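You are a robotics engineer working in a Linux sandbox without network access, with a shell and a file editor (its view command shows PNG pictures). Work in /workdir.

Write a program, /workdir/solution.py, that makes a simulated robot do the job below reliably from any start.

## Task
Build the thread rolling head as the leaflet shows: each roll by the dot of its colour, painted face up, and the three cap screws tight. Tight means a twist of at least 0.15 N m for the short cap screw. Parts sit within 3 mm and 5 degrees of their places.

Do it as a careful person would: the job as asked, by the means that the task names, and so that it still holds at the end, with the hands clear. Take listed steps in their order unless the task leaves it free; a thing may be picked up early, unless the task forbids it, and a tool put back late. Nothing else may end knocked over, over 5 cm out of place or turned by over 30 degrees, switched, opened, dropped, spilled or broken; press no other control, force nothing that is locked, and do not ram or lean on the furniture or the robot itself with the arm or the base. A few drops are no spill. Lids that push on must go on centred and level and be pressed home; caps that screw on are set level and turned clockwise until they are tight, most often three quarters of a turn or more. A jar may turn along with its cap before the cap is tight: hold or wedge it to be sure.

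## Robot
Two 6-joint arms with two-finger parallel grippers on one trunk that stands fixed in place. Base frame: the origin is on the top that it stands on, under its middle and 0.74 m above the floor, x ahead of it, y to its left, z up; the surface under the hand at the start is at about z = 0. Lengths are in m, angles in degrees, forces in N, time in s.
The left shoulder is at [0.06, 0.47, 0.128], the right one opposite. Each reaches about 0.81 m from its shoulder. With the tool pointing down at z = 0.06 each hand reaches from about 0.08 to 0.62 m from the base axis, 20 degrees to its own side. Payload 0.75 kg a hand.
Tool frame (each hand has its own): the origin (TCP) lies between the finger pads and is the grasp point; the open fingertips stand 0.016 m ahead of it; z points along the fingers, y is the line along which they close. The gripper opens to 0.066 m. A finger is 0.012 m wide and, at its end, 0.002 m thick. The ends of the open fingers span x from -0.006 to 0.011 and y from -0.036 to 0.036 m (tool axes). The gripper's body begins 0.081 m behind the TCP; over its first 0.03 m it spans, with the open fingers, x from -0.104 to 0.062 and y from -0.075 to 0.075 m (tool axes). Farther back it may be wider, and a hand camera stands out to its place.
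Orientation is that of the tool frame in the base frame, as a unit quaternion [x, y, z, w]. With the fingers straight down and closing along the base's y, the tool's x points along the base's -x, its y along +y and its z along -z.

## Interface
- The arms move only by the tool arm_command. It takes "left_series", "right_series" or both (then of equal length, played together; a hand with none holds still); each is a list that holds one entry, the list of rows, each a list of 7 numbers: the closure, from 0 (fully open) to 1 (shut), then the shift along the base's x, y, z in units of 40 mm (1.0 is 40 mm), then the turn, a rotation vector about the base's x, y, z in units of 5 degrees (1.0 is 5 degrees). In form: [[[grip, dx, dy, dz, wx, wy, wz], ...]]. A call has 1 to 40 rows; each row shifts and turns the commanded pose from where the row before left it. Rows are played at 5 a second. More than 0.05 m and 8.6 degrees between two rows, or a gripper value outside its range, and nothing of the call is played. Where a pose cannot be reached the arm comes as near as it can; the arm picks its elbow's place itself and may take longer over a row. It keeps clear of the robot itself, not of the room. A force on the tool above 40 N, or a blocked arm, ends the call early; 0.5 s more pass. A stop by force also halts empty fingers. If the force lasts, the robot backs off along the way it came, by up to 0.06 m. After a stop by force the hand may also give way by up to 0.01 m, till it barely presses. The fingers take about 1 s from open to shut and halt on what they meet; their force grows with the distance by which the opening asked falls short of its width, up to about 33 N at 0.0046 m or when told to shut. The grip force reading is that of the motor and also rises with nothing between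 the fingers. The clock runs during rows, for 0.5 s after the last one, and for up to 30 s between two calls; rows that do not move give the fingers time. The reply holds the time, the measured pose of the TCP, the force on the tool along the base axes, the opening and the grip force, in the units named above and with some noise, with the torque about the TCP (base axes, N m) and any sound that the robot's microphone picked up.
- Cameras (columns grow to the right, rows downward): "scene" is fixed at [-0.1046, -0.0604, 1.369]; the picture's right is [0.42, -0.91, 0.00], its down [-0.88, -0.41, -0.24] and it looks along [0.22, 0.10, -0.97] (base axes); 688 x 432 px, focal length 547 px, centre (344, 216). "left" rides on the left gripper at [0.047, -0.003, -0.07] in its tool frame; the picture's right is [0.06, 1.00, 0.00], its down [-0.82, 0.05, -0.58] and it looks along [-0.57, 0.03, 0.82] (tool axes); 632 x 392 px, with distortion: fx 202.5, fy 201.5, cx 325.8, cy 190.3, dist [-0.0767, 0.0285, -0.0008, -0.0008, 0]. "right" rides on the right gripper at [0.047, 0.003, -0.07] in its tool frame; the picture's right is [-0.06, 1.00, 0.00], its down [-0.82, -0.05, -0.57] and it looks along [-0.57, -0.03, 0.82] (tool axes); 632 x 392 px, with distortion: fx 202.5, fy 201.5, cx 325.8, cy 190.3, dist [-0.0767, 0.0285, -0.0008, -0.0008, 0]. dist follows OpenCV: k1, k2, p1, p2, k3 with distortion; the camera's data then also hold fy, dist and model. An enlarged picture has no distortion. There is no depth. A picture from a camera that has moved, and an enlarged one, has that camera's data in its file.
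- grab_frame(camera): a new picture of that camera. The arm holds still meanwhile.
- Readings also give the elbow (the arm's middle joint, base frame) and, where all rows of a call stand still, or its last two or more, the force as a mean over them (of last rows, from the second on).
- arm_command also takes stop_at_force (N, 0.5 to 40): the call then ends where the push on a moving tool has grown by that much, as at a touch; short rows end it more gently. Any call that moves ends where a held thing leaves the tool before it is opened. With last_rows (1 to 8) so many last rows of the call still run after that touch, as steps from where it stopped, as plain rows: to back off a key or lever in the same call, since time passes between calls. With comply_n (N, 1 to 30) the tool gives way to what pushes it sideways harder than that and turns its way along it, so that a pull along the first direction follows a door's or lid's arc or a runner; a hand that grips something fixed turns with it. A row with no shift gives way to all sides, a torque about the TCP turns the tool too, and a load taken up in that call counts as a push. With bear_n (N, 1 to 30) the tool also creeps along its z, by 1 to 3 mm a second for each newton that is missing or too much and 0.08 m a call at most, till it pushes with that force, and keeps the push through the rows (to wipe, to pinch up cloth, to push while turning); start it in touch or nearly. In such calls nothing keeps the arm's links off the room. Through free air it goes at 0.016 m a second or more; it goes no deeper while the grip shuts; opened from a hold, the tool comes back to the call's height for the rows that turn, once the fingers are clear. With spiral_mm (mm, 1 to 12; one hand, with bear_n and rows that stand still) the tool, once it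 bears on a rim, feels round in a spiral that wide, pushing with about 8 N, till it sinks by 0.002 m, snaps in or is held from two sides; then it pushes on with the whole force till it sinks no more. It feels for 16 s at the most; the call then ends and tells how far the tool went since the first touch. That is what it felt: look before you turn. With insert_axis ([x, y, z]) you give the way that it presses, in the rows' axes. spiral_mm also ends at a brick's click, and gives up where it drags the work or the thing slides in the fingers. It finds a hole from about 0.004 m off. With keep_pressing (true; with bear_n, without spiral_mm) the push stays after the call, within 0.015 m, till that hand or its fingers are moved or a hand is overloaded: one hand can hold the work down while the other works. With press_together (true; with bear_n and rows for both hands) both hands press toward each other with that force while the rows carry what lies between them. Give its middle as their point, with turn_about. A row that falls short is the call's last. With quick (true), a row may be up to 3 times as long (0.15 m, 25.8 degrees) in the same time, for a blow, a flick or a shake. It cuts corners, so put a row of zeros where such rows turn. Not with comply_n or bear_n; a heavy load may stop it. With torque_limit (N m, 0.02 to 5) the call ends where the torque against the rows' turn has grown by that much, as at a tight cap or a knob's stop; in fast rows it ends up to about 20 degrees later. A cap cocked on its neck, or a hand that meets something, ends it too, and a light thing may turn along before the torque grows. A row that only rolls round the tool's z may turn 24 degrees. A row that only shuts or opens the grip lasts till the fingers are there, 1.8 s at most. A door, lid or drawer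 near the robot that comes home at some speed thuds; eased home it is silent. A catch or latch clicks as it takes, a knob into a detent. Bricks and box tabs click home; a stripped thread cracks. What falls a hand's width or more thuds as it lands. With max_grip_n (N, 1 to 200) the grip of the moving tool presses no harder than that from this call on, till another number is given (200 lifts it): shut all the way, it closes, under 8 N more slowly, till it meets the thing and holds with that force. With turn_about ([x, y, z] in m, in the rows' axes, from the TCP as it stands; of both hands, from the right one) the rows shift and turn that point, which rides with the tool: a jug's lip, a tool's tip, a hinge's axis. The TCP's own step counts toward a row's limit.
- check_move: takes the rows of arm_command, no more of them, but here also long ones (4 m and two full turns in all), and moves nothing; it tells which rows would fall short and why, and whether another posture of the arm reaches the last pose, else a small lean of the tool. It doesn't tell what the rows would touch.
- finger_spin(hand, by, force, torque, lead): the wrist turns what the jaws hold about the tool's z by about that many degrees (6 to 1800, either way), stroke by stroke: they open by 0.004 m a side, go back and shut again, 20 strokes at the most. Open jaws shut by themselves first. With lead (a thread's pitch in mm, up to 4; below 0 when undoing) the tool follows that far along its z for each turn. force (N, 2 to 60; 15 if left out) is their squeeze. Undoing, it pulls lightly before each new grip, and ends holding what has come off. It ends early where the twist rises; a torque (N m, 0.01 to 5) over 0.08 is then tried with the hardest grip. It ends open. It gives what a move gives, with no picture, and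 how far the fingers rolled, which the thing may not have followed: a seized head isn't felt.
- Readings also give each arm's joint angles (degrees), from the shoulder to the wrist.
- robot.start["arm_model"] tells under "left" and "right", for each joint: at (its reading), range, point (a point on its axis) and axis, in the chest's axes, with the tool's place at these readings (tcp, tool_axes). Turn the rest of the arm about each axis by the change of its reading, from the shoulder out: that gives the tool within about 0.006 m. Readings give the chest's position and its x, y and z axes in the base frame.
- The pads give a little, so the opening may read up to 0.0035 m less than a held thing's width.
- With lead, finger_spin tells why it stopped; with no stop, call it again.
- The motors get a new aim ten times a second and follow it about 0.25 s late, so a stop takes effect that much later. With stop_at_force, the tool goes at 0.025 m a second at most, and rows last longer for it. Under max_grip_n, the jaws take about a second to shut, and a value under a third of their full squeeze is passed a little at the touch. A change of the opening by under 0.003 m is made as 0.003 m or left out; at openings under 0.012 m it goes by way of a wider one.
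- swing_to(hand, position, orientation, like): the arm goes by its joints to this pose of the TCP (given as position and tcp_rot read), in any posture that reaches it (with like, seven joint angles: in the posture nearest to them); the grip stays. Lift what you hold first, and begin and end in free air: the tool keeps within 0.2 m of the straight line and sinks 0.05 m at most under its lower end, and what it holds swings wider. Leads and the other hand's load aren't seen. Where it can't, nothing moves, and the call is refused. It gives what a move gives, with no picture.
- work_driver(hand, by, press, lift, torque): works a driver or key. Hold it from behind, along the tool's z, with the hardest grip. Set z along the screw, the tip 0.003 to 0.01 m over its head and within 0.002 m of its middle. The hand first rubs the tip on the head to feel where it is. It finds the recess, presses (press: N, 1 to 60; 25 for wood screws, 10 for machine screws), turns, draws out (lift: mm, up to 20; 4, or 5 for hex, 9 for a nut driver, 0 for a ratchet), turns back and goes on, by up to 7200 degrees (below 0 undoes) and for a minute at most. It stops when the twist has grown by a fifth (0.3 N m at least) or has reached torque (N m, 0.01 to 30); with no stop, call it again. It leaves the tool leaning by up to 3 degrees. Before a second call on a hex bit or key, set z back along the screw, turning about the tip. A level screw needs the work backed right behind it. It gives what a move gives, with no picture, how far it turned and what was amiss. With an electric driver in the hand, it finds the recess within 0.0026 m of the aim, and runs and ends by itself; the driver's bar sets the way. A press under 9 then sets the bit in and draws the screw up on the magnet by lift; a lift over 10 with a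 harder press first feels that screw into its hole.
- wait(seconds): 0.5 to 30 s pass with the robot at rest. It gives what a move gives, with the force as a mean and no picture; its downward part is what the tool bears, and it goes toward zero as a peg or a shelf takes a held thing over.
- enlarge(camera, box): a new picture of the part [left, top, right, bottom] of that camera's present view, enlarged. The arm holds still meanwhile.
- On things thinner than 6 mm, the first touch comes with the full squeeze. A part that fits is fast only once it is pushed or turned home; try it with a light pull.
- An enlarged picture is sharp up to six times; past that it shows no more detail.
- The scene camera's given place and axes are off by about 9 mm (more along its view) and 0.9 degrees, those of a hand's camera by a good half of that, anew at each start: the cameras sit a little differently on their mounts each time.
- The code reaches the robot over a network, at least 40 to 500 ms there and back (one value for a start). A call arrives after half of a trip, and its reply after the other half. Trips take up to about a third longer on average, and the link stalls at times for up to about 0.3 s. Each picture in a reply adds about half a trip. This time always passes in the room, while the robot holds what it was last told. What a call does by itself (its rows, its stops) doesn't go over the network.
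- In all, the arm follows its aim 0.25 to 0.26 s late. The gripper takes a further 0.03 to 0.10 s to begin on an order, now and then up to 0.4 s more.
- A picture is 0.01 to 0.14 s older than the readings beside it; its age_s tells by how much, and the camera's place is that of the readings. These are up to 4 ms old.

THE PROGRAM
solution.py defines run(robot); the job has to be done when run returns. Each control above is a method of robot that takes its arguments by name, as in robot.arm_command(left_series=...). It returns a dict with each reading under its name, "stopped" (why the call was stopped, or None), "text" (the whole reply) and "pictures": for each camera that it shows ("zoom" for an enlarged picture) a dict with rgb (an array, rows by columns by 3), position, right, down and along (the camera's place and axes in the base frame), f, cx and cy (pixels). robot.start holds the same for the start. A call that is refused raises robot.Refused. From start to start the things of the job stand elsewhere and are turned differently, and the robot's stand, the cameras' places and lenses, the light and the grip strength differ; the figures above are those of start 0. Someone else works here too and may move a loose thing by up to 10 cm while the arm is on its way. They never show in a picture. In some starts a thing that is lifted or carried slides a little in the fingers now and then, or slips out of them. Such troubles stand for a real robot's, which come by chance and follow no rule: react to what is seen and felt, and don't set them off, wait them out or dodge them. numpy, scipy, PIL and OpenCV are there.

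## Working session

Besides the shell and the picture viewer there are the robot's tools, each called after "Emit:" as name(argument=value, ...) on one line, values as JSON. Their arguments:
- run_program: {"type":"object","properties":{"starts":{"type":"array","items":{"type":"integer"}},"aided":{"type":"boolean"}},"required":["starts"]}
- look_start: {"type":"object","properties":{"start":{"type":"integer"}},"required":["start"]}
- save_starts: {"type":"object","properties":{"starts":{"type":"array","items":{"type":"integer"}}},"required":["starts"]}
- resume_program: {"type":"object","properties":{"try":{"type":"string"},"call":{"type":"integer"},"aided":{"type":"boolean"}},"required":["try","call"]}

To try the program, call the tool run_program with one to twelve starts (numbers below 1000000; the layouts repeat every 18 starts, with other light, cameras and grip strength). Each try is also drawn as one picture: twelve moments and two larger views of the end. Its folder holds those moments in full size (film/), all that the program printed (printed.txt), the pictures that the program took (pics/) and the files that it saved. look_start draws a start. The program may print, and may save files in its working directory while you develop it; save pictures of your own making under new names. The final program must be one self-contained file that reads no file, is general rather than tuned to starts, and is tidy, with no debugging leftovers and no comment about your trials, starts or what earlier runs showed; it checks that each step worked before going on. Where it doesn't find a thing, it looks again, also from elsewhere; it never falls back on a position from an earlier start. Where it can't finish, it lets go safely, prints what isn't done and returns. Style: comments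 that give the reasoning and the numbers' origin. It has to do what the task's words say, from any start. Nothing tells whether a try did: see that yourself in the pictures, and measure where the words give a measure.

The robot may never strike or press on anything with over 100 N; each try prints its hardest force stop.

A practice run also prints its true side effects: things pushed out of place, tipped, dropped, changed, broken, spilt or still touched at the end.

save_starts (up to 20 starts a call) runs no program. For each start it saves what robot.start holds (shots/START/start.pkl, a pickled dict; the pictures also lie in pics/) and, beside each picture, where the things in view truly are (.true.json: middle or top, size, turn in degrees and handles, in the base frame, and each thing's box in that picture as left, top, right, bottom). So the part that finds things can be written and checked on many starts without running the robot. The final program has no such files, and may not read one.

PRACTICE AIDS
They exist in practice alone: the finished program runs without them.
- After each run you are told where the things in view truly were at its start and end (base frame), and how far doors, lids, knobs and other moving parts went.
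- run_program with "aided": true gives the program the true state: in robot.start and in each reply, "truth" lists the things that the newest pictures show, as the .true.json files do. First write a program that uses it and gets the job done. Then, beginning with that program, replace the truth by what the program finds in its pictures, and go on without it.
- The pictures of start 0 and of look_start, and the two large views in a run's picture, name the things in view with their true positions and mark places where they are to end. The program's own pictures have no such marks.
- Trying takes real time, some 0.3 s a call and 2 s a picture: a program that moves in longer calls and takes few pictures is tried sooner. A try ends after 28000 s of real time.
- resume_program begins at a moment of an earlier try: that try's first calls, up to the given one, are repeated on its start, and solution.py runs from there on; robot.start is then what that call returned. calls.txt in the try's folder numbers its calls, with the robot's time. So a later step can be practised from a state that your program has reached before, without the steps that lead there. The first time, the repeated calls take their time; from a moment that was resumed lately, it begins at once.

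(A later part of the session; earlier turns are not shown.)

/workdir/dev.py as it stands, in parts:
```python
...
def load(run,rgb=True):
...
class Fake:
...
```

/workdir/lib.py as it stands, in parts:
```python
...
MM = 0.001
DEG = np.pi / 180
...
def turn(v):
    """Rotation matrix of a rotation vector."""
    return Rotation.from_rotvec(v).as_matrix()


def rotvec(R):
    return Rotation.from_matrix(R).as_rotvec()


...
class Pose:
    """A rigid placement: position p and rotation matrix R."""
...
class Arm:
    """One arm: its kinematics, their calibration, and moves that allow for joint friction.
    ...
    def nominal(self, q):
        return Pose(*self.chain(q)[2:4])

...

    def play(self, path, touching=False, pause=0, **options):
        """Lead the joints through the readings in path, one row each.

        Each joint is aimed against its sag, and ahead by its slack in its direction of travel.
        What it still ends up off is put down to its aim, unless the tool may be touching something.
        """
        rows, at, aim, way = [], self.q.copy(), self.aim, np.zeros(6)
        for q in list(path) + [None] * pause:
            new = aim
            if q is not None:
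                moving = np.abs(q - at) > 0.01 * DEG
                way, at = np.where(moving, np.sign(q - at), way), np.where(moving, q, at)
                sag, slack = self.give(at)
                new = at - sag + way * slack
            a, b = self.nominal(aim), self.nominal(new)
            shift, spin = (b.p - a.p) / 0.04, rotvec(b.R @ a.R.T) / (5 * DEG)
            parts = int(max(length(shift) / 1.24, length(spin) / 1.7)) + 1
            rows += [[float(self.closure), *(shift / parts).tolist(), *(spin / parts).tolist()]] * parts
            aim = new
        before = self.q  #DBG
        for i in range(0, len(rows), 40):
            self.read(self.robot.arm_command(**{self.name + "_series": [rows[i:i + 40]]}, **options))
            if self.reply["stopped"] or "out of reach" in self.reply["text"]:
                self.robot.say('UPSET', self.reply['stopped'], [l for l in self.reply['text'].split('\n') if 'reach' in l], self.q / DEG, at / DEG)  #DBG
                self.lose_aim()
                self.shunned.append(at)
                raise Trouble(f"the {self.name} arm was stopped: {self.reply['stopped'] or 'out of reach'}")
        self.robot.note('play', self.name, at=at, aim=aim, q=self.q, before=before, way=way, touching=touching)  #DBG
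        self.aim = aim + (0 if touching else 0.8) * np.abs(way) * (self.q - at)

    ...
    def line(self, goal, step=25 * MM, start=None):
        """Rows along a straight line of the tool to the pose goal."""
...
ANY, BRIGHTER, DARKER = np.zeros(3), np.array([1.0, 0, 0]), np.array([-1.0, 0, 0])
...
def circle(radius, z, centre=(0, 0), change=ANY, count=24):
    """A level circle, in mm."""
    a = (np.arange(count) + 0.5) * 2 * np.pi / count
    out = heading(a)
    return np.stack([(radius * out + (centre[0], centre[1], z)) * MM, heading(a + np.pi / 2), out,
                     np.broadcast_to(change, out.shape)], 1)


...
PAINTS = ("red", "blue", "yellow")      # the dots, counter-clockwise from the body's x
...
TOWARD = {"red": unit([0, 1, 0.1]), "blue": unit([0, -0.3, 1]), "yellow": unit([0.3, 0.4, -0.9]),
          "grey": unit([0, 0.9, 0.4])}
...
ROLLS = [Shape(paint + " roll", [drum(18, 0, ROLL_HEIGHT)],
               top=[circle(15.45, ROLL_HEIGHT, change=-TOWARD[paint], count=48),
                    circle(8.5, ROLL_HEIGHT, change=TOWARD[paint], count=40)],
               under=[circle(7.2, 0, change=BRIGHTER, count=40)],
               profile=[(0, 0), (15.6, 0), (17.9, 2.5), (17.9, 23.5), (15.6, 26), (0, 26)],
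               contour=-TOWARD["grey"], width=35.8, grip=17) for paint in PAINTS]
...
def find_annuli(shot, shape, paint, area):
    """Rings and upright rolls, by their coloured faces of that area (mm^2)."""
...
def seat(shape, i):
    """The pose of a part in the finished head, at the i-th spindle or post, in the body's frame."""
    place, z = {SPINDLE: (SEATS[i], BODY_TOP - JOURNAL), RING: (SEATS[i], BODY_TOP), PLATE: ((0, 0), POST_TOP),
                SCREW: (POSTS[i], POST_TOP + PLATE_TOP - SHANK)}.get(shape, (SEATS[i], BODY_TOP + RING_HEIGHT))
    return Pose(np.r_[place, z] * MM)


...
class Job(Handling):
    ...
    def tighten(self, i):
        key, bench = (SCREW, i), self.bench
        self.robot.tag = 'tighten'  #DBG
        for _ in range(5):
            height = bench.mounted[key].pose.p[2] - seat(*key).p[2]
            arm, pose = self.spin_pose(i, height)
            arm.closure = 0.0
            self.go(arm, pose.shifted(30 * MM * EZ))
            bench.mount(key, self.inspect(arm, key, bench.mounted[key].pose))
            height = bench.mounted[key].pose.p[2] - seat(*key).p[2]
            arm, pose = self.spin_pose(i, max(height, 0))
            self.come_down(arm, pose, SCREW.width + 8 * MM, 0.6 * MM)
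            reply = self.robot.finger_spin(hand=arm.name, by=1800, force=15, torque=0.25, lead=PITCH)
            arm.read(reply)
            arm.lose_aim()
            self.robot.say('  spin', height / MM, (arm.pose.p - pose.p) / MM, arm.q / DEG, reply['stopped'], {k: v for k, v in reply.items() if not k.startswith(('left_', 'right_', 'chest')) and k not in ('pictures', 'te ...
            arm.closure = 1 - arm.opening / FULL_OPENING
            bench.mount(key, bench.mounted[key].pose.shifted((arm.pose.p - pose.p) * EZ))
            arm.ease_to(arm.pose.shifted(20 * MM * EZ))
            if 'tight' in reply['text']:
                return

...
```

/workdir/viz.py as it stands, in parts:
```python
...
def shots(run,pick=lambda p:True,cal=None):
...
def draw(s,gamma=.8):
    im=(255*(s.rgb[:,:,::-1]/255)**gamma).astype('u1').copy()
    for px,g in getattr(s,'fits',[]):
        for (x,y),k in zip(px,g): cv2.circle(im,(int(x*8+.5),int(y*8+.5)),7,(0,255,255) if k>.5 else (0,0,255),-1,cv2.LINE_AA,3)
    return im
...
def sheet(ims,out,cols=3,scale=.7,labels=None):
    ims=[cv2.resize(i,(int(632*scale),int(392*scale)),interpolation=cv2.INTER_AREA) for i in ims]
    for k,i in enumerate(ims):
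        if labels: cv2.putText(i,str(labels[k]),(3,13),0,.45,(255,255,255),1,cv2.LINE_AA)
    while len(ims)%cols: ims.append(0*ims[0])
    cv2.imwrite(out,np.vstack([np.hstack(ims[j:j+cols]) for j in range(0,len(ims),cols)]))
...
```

```bash
cd /workdir && cat > mo6.py <<'E'
from viz import *
import sys
ims=[]
for run,h in (('runs/015_start0','left'),('runs/015_start6','left'),('runs/015_start8','left'),('runs/016_start6','left')):
    lg,notes,ps=load(run,False); A=Arm(Fake(lg),h); C=A.nominal(A.aim); N={i:k for i,a,k in notes if a[0]=='play'}; O=[]
    for i,(n,kw,r,tag) in enumerate(lg):
        if n=='finger_spin' and kw['hand']==h: break
        if n=='arm_command' and h+'_series' in kw:
            for row in np.array(kw[h+'_series'][0]): C=Pose(C.p+row[1:4]*.04,turn(row[4:]*5*DEG)@C.R)
            if i in N and (not N[i]['touching'] or '016' in run) and np.all(N[i]['way'][:3]!=0):
                k=N[i]; B=A.nominal(k['aim']+(k['q']-k['at'])*np.abs(k['way'])); O.append([i,*((B.p-C.p)/MM),*(rotvec(B.R@C.R.T)/DEG)])
    O=np.array(O)
    for c0,sc in ((1,10),(4,80)):
        im=np.full((170,1300,3),255,'u1')
        for v in range(-8,9): cv2.line(im,(0,85+v*20),(1300,85+v*20),(225,)*3 if v else (150,)*3)
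        for j,col in enumerate(((0,0,255),(0,160,0),(255,0,0))):
            P=np.c_[O[:,0]*1280/O[-1,0],85-O[:,c0+j]*sc].astype('i4'); cv2.polylines(im,[P],False,col,1,cv2.LINE_AA)
            for p in P: cv2.circle(im,tuple(p.tolist()),2,col,-1)
        cv2.putText(im,f'{run} grid {20/sc} {"mm" if c0==1 else "deg"} calls {O[-1,0]}',(10,12),0,.45,(0,0,0)); ims.append(im)
cv2.imwrite('v/a.png',np.vstack(ims))
E
python3 mo6.py
```

```text
(no output)
```

View /workdir/v/a.png

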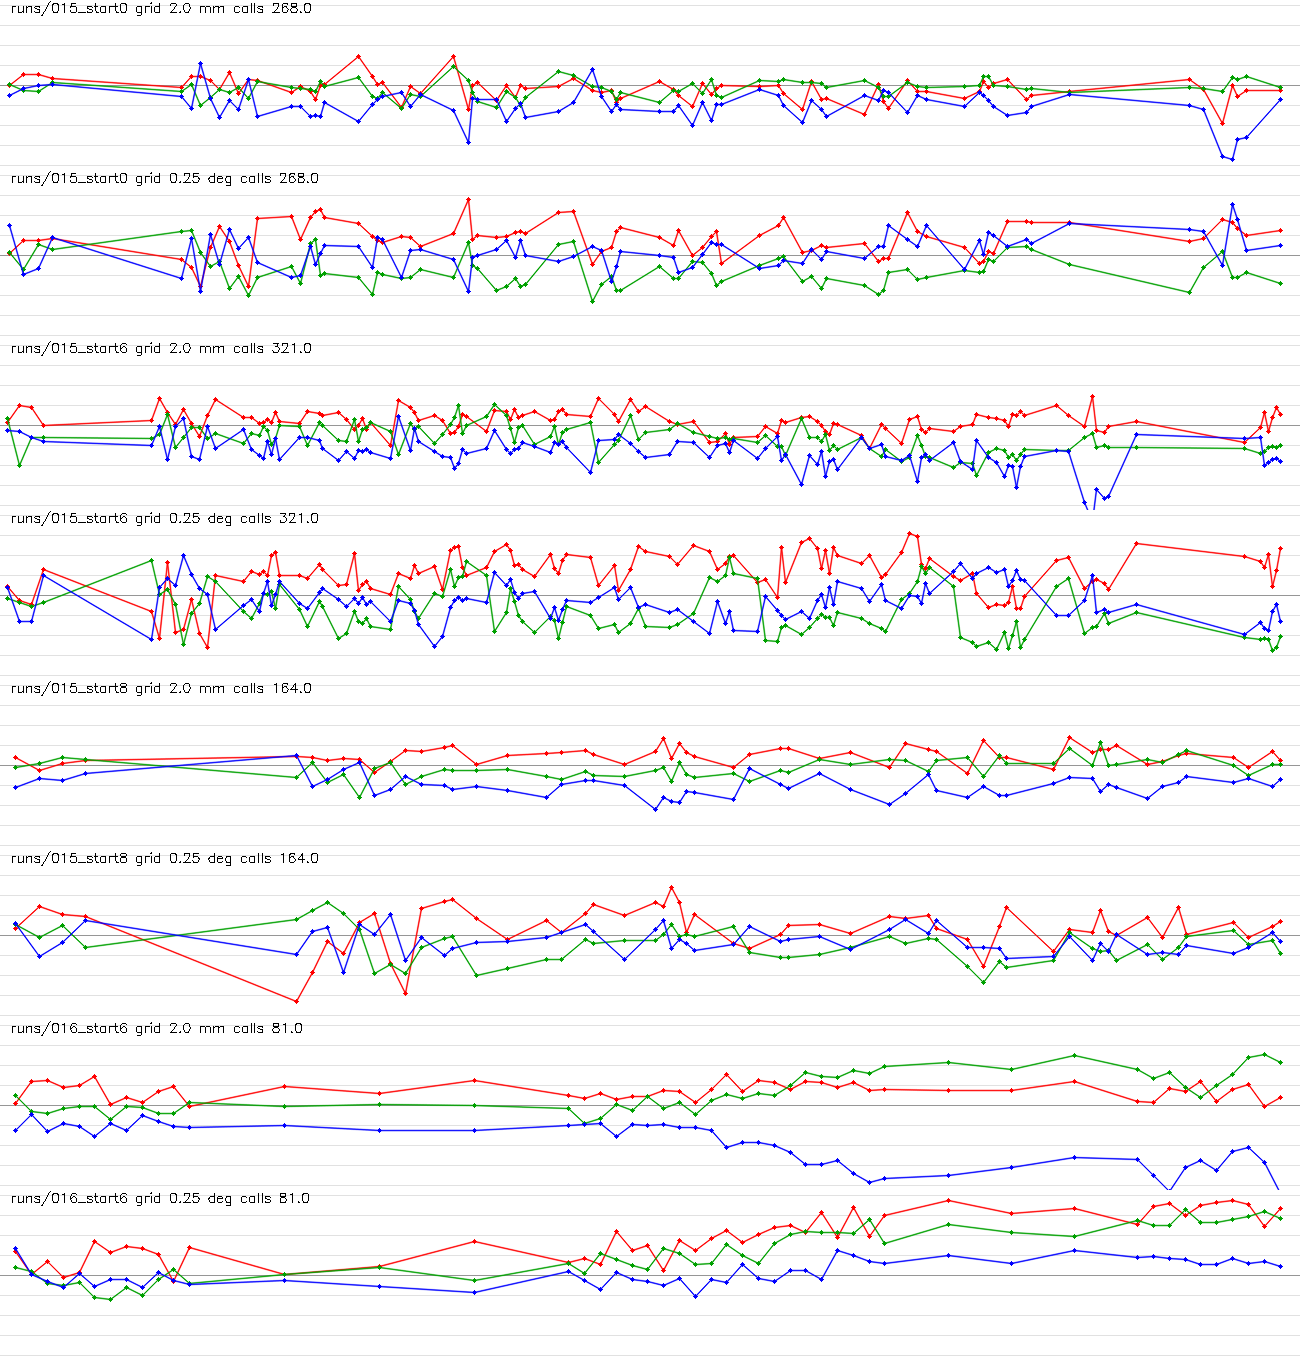

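```bash
cd /workdir && cat > mo7.py <<'E'
from viz import *
np.set_printoptions(precision=2,suppress=True,linewidth=220,floatmode='fixed')
run,h='runs/016_start6','left'
lg,notes,ps=load(run,False)
for dec in (9,4,3,2):
    A=Arm(Fake(lg),h); C=A.nominal(A.aim); N={i:k for i,a,k in notes if a[0]=='play'}; O=[]
    for i,(n,kw,r,tag) in enumerate(lg):
        if n=='arm_command':
            for row in np.round(np.array(kw[h+'_series'][0]),dec): C=Pose(C.p+row[1:4]*.04,turn(row[4:]*5*DEG)@C.R)
            if i in N and np.all(N[i]['way'][:3]!=0):
                k=N[i]; B=A.nominal(k['aim']+(k['q']-k['at'])*np.abs(k['way'])); O.append([i,*((B.p-C.p)/MM),*(rotvec(B.R@C.R.T)/DEG)])
    O=np.array(O); print(dec)
    for a,b in ((2,11),(36,45),(46,50),(51,55),(56,68),(72,81)):
        m=(O[:,0]>=a)&(O[:,0]<=b); print('  ',a,O[m,1:].mean(0),O[m,1:].std(0))
print(np.array(lg[48][1]['left_series'][0]).round(5)*1000)
E
python3 mo7.py
```

```text
9
   2 [ 1.57 -0.58 -2.00  0.17 -0.13 -0.07] [0.89 0.42 0.66 0.17 0.12 0.07]
   36 [ 0.96 -0.37 -2.18  0.30  0.17 -0.08] [0.40 0.78 0.37 0.15 0.09 0.09]
   46 [ 2.14  1.16 -4.10  0.54  0.33 -0.01] [0.62 0.41 0.36 0.08 0.13 0.09]
   51 [ 2.01  3.11 -6.42  0.62  0.56  0.14] [0.37 0.27 0.79 0.16 0.07 0.13]
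   56 [ 1.71  4.18 -6.47  0.82  0.51  0.21] [0.37 0.53 0.82 0.08 0.09 0.07]
   72 [ 1.05  3.10 -6.31  0.82  0.70  0.17] [0.80 1.31 1.45 0.11 0.06 0.04]
4
   2 [ 1.57 -0.55 -1.98  0.18 -0.12 -0.07] [0.89 0.41 0.66 0.17 0.12 0.07]
   36 [ 0.96 -0.29 -2.12  0.30  0.17 -0.08] [0.40 0.79 0.37 0.15 0.09 0.09]
   46 [ 2.16  1.25 -3.99  0.54  0.33 -0.01] [0.61 0.41 0.36 0.08 0.13 0.09]
   51 [ 2.05  3.18 -6.27  0.61  0.56  0.14] [0.36 0.27 0.78 0.16 0.07 0.13]
   56 [ 1.75  4.25 -6.29  0.81  0.51  0.20] [0.37 0.53 0.83 0.08 0.09 0.07]
   72 [ 1.09  3.20 -6.13  0.81  0.70  0.17] [0.80 1.32 1.45 0.11 0.06 0.04]
3
   2 [ 1.63 -0.58 -1.93  0.17 -0.10 -0.08] [0.89 0.42 0.66 0.17 0.12 0.07]
   36 [ 1.03 -0.38 -2.12  0.29  0.28 -0.12] [0.40 0.78 0.37 0.15 0.10 0.09]
   46 [ 1.85  0.79 -3.68  0.57  0.40 -0.01] [0.72 0.32 0.31 0.09 0.11 0.09]
   51 [ 1.12  2.14 -5.40  0.73  0.51  0.23] [0.50 0.29 0.66 0.16 0.05 0.14]
   56 [ 0.57  2.98 -5.20  0.96  0.42  0.32] [0.37 0.53 0.82 0.08 0.09 0.07]
   72 [-0.30  1.90 -5.05  0.98  0.63  0.27] [0.81 1.31 1.45 0.11 0.06 0.05]
2
   2 [-1.37 -3.38  0.11  0.20 -0.64 -0.11] [1.77 1.26 1.32 0.17 0.31 0.07]
   36 [-7.57 -8.78  5.52  0.33 -1.73 -0.25] [1.10 1.04 1.12 0.15 0.28 0.10]
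   46 [-10.59 -13.85   7.80   0.42  -2.61  -0.26] [1.53 2.01 0.99 0.07 0.25 0.09]
   51 [-14.72 -19.90   9.48   0.26  -3.38  -0.17] [1.42 2.22 0.69 0.18 0.25 0.12]
   56 [-17.63 -23.02  12.04   0.36  -4.08  -0.16] [0.34 0.47 1.26 0.08 0.13 0.06]
   72 [-18.88 -24.70  14.99   0.35  -4.32   0.02] [0.80 1.31 1.90 0.11 0.13 0.09]
[[   0.00 -179.47 -151.08  661.75 -456.55 -164.74  -15.54]
 [   0.00    0.00    0.00    0.00    0.00    0.00    0.00]
 [   0.00  -22.89   27.97  -98.74   58.36   47.81    0.83]
 [   0.00   97.00   42.20 -337.58  288.30  145.79   20.33]
 [   0.00    8.94    6.55  -18.80    9.15   -2.47   -0.44]
 [   0.00    8.91    6.59  -18.80    9.15   -2.46   -0.47]
 [   0.00    8.88    6.62  -18.80    9.15   -2.44   -0.50]
 [   0.00    8.85    6.66  -18.79    9.15   -2.43   -0.53]
 [   0.00    8.82    6.69  -18.79    9.16   -2.41   -0.56]
 [   0.00    8.80    6.73  -18.79    9.16   -2.40   -0.59]
 [   0.00    8.77    6.76  -18.78    9.16   -2.38   -0.62]
 [   0.00    8.74    6.79  -18.78    9.16   -2.37   -0.65]
 [   0.00    8.71    6.83  -18.78    9.16   -2.36   -0.67]
 [   0.00    8.68    6.86  -18.78    9.17   -2.34   -0.70]
 [   0.00    8.65    6.90  -18.77    9.17   -2.33   -0.73]
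 [   0.00    8.62    6.93  -18.77    9.17   -2.31   -0.76]
 [   0.00    0.00    0.00    0.00    0.00    0.00    0.00]
 [   0.00    0.00    0.00    0.00    0.00    0.00    0.00]
 [   0.00    0.00    0.00    0.00    0.00    0.00    0.00]]
```

```bash
cd /workdir && python3 - <<'E'
from viz import *
lg,notes,ps=load('runs/015_start6',False)
for i in (322,323,332,333,334):
    print(i,[l for l in lg[i][2]['text'].split('\n') if not l.startswith(('right_','chest','left_elbow'))])
lg,notes,A,S=shots('runs/015_start6',lambda p:p['i']>=270)
F={i:k['fits'] for i,a,k in notes if a[0]=='fits'}
for s in S: s.fits=F.get(s.p['i'],[])[-3:]
print([s.p['i'] for s in S])
for s in S[-4:]:
    print(s.p['i'],[(t['name'],t['centre'],t.get('turn')) for t in s.p['truth'] if 'screw' in t['name'] or 'body' in t['name'] or 'plate' in t['name']])
sheet([draw(s) for s in S[-9:]],'v/a.png',3,.8,[s.p['i'] for s in S[-9:]])
E
ls runs/015_start6/film
```

```text
322 ['time_s: 677.0', 'left_position: [0.2615, 0.0277, 0.1039]', 'left_tcp_rot: [0.51, 0.86, -0.011, -0.005]', 'left_ft_force: [0.2, -0.4, 2.5]', 'left_mean force: [0.18, -1.16, 1.84]', 'left_torque: [0.11, 0.04, -0.02]', 'left_gripper_width: 0.0213', 'left_finger_force: 0.2', 'left_joint angles: [64.9, 27.6, 0.0, 74.4, 1.4, 77.7, 3.3]', "left joints allow a turn about the tool's z of: [170.0, -170.0]"]
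323 ['time_s: 739.6', 'left_position: [0.2609, 0.0295, 0.1023]', 'left_tcp_rot: [0.967, -0.253, -0.012, 0.006]', 'left_ft_force: [0.8, -1.7, 0.8]', 'left_mean force: [0.93, -1.71, 0.18]', 'left_torque: [0.08, -0.03, 0.03]', 'left_gripper_width: 0.0398', 'left_finger_force: 0.1', 'left_joint angles: [64.9, 27.7, 0.0, 74.6, 1.5, 78.0, -144.7]', 'fingers rolled: 870.0', 'strokes: 6']
332 ['time_s: 760.3', 'left_position: [0.261, 0.0295, 0.1007]', 'left_tcp_rot: [0.509, 0.861, -0.011, -0.007]', 'left_ft_force: [0.8, -0.3, 2.1]', 'left_mean force: [0.62, -0.99, 1.64]', 'left_torque: [0.1, 0.09, 0.0]', 'left_gripper_width: 0.0205', 'left_finger_force: 0.0', 'left_joint angles: [64.9, 27.5, 0.0, 75.2, 1.5, 77.3, 3.3]', "left joints allow a turn about the tool's z of: [170.0, -170.0]"]
333 ['time_s: 827.0', 'left_position: [0.2542, 0.024, 0.0967]', 'left_tcp_rot: [0.962, -0.272, -0.01, 0.007]', 'left_ft_force: [-0.1, -2.8, -1.5]', 'left_mean force: [0.51, -4.4, -0.34]', 'left_torque: [-0.15, -0.05, -0.1]', 'left_gripper_width: 0.0614', 'left_finger_force: 0.2', 'left_joint angles: [65.9, 28.3, 0.0, 74.8, 1.4, 77.0, -146.0]', 'fingers rolled: 691.0', 'strokes: 7']
334 ['time_s: 829.5', 'left_position: [0.2602, 0.0295, 0.1175]', 'left_tcp_rot: [0.965, -0.261, -0.01, 0.005]', 'left_ft_force: [-0.2, -1.4, -1.8]', 'left_mean force: [0.38, -1.51, -2.13]', 'left_torque: [-0.09, 0.0, 0.01]', 'left_gripper_width: 0.0619', 'left_finger_force: 0.0', 'left_joint angles: [65.0, 27.0, 0.0, 72.8, 1.2, 80.4, -145.5]', "left joints allow a turn about the tool's z of: [30.0, -320.0]"]
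[273, 276, 284, 287, 300, 302, 310, 314, 327, 337]
310 [('rolling head body', [0.292, 0.064, 0.035], None), ('front plate', [0.287, 0.057, 0.08], None), ('short cap screw', [0.427, -0.014, 0.005], None), ('short cap screw', [0.263, 0.029, 0.079], None), ('short cap screw', [0.535, -0.08, 0.005], None), ('screw block', [0.37, -0.13, 0.028], None)]
314 [('rolling head body', [0.292, 0.064, 0.035], None), ('front plate', [0.287, 0.057, 0.08], None), ('short cap screw', [0.427, -0.014, 0.005], None), ('short cap screw', [0.263, 0.029, 0.079], None), ('short cap screw', [0.535, -0.08, 0.005], None), ('screw block', [0.37, -0.13, 0.028], None)]
327 [('rolling head body', [0.292, 0.064, 0.035], None), ('front plate', [0.287, 0.057, 0.08], None), ('short cap screw', [0.427, -0.014, 0.005], None), ('short cap screw', [0.263, 0.029, 0.076], None), ('short cap screw', [0.535, -0.08, 0.005], None), ('screw block', [0.37, -0.13, 0.028], None)]
337 [('rolling head body', [0.292, 0.064, 0.035], None), ('front plate', [0.287, 0.06, 0.08], None), ('short cap screw', [0.427, -0.014, 0.005], None), ('short cap screw', [0.263, 0.03, 0.074], None), ('short cap screw', [0.535, -0.08, 0.005], None), ('screw block', [0.37, -0.13, 0.028], None)]
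00_0s.png
01_23s.png
02_68s.png
03_98s.png
04_130s.png
05_186s.png
06_234s.png
07_330s.png
08_409s.png
09_510s.png
10_740s.png
11_836s.png
```

View /workdir/v/a.png

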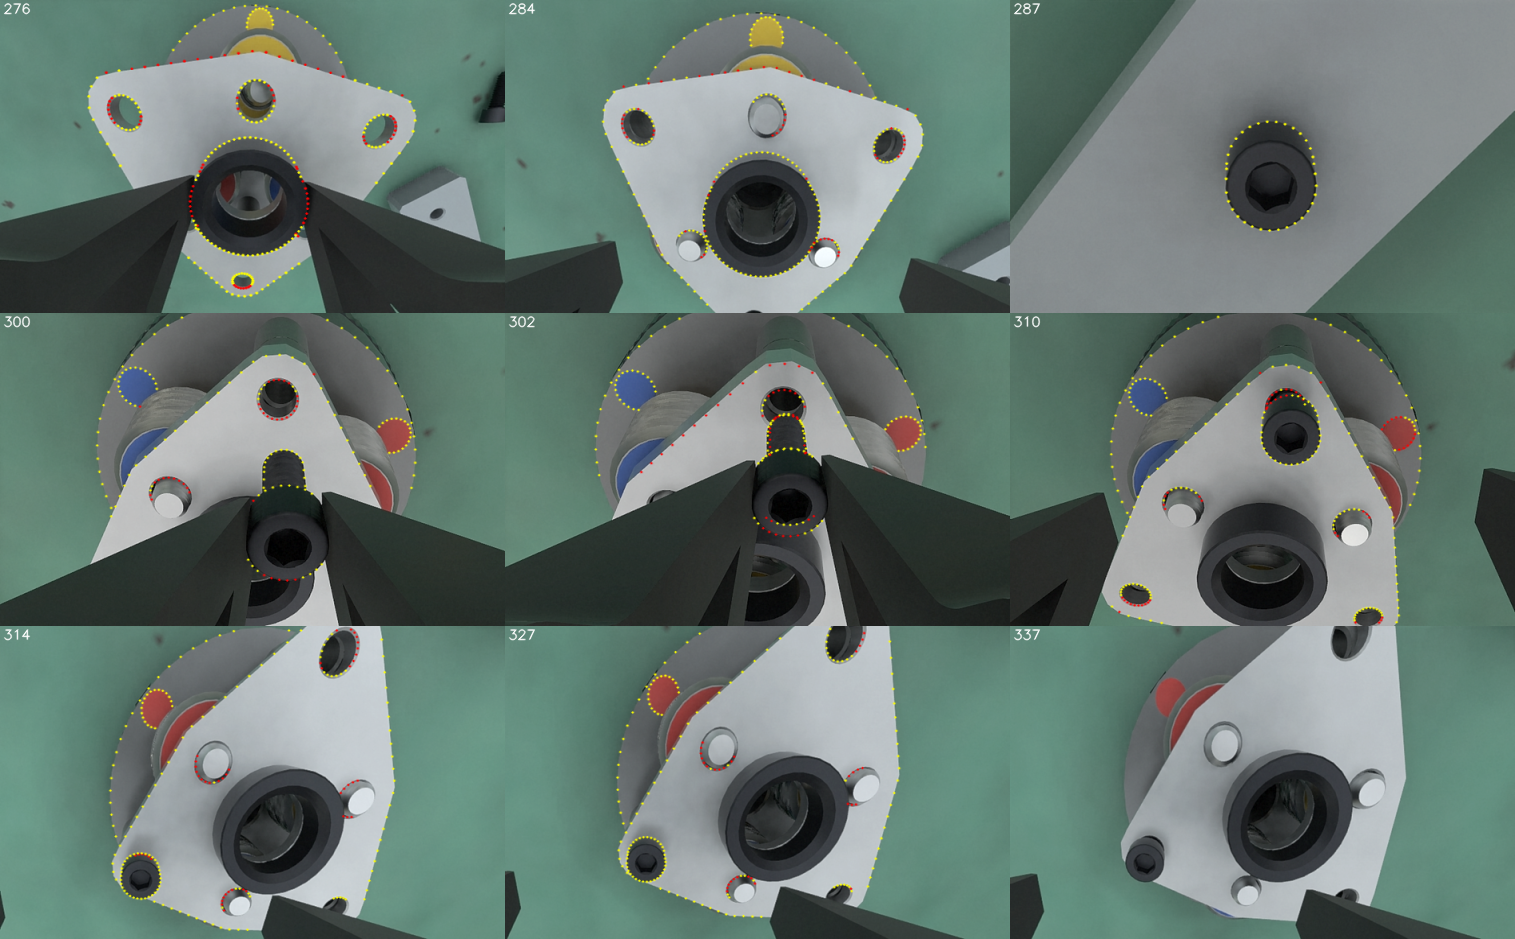

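```bash
cd /workdir
python3 - <<'E'
from viz import *
lg,notes,ps=load('runs/015_start6',False)
print([k for k in lg[322][2] if 'turn' in k], [lg[322][2][k] for k in lg[322][2] if 'turn' in k])
import lib
for run in ('runs/015_start6','runs/015_start0'):
  lg,notes,A,S=shots(run,lambda p:'roll' in (p['tag'] or '') or p['tag']=='survey')
  for contour in (-TOWARD['grey'],ANY):
    for r in ROLLS: r.contour=contour
    o=[]
    for s in S:
        if s.p['tag']!='survey': continue
        for shape,paint in zip(ROLLS,PAINTS):
            for t in find_annuli(s,shape,paint,520): o.append(f'{paint[0]}{t.support:.2f}({t.centre[0]*1e3:.1f},{t.centre[1]*1e3:.1f})')
    print(run,contour,' '.join(o))
E
python3 - <<'E'
import sys; sys.path.insert(0,'/workdir')
from viz import *
lg,notes,A,S=shots('/workdir/runs/015_start0',lambda p:p['i'] in (62,87,127,148,191,193,201,223,236))
F={i:k['fits'] for i,a,k in notes if a[0]=='fits'}
for s in S: s.fits=F.get(s.p['i'],[])[-3:]
sheet([draw(s) for s in S],'/workdir/v/a.png',3,.8,[s.p['i'] for s in S])
E
```

```text
["left joints allow a turn about the tool's z of"] [[170.0, -170.0]]
runs/015_start6 [-0.         -0.91381155 -0.40613847] b0.92(269.8,-57.3) y0.83(291.7,-130.4) r0.87(182.1,19.6) b0.94(269.9,-57.5) y0.83(291.8,-130.0) y1.00(290.5,-131.5) b1.00(268.5,-58.5) y1.00(290.5,-131.3) y1.00(290.2,-131.2) r0.82(180.5,18.9) b1.00(268.1,-58.1) y1.00(289.9,-130.9)
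runs/015_start6 [0. 0. 0.] b0.91(269.8,-58.0) y0.90(291.7,-130.8) r0.83(182.2,19.0) b0.90(270.0,-58.0) y0.90(292.0,-131.1) b0.78(268.5,-58.3) y0.66(290.4,-131.3) y0.76(290.1,-130.6) r0.78(180.5,19.4) b0.76(268.3,-57.9) y0.73(290.2,-130.8)
runs/015_start0 [-0.         -0.91381155 -0.40613847] r0.81(202.3,-99.2) b0.93(321.7,-57.7) r0.80(202.1,-99.4) y0.78(94.5,-144.2) r0.70(202.2,-100.4) b1.00(321.6,-58.8) y1.00(94.3,-145.7) r0.67(201.8,-100.5) b1.00(321.3,-59.0) y0.99(94.4,-145.7)
runs/015_start0 [0. 0. 0.] r0.88(202.3,-99.6) b0.86(321.8,-58.5) r0.87(202.1,-99.8) y0.86(94.4,-144.9) r0.70(202.2,-100.4) b0.78(321.8,-58.8) y0.66(94.1,-145.5) r0.65(201.9,-100.5) b0.80(321.9,-58.8) y0.68(94.2,-145.6)
```

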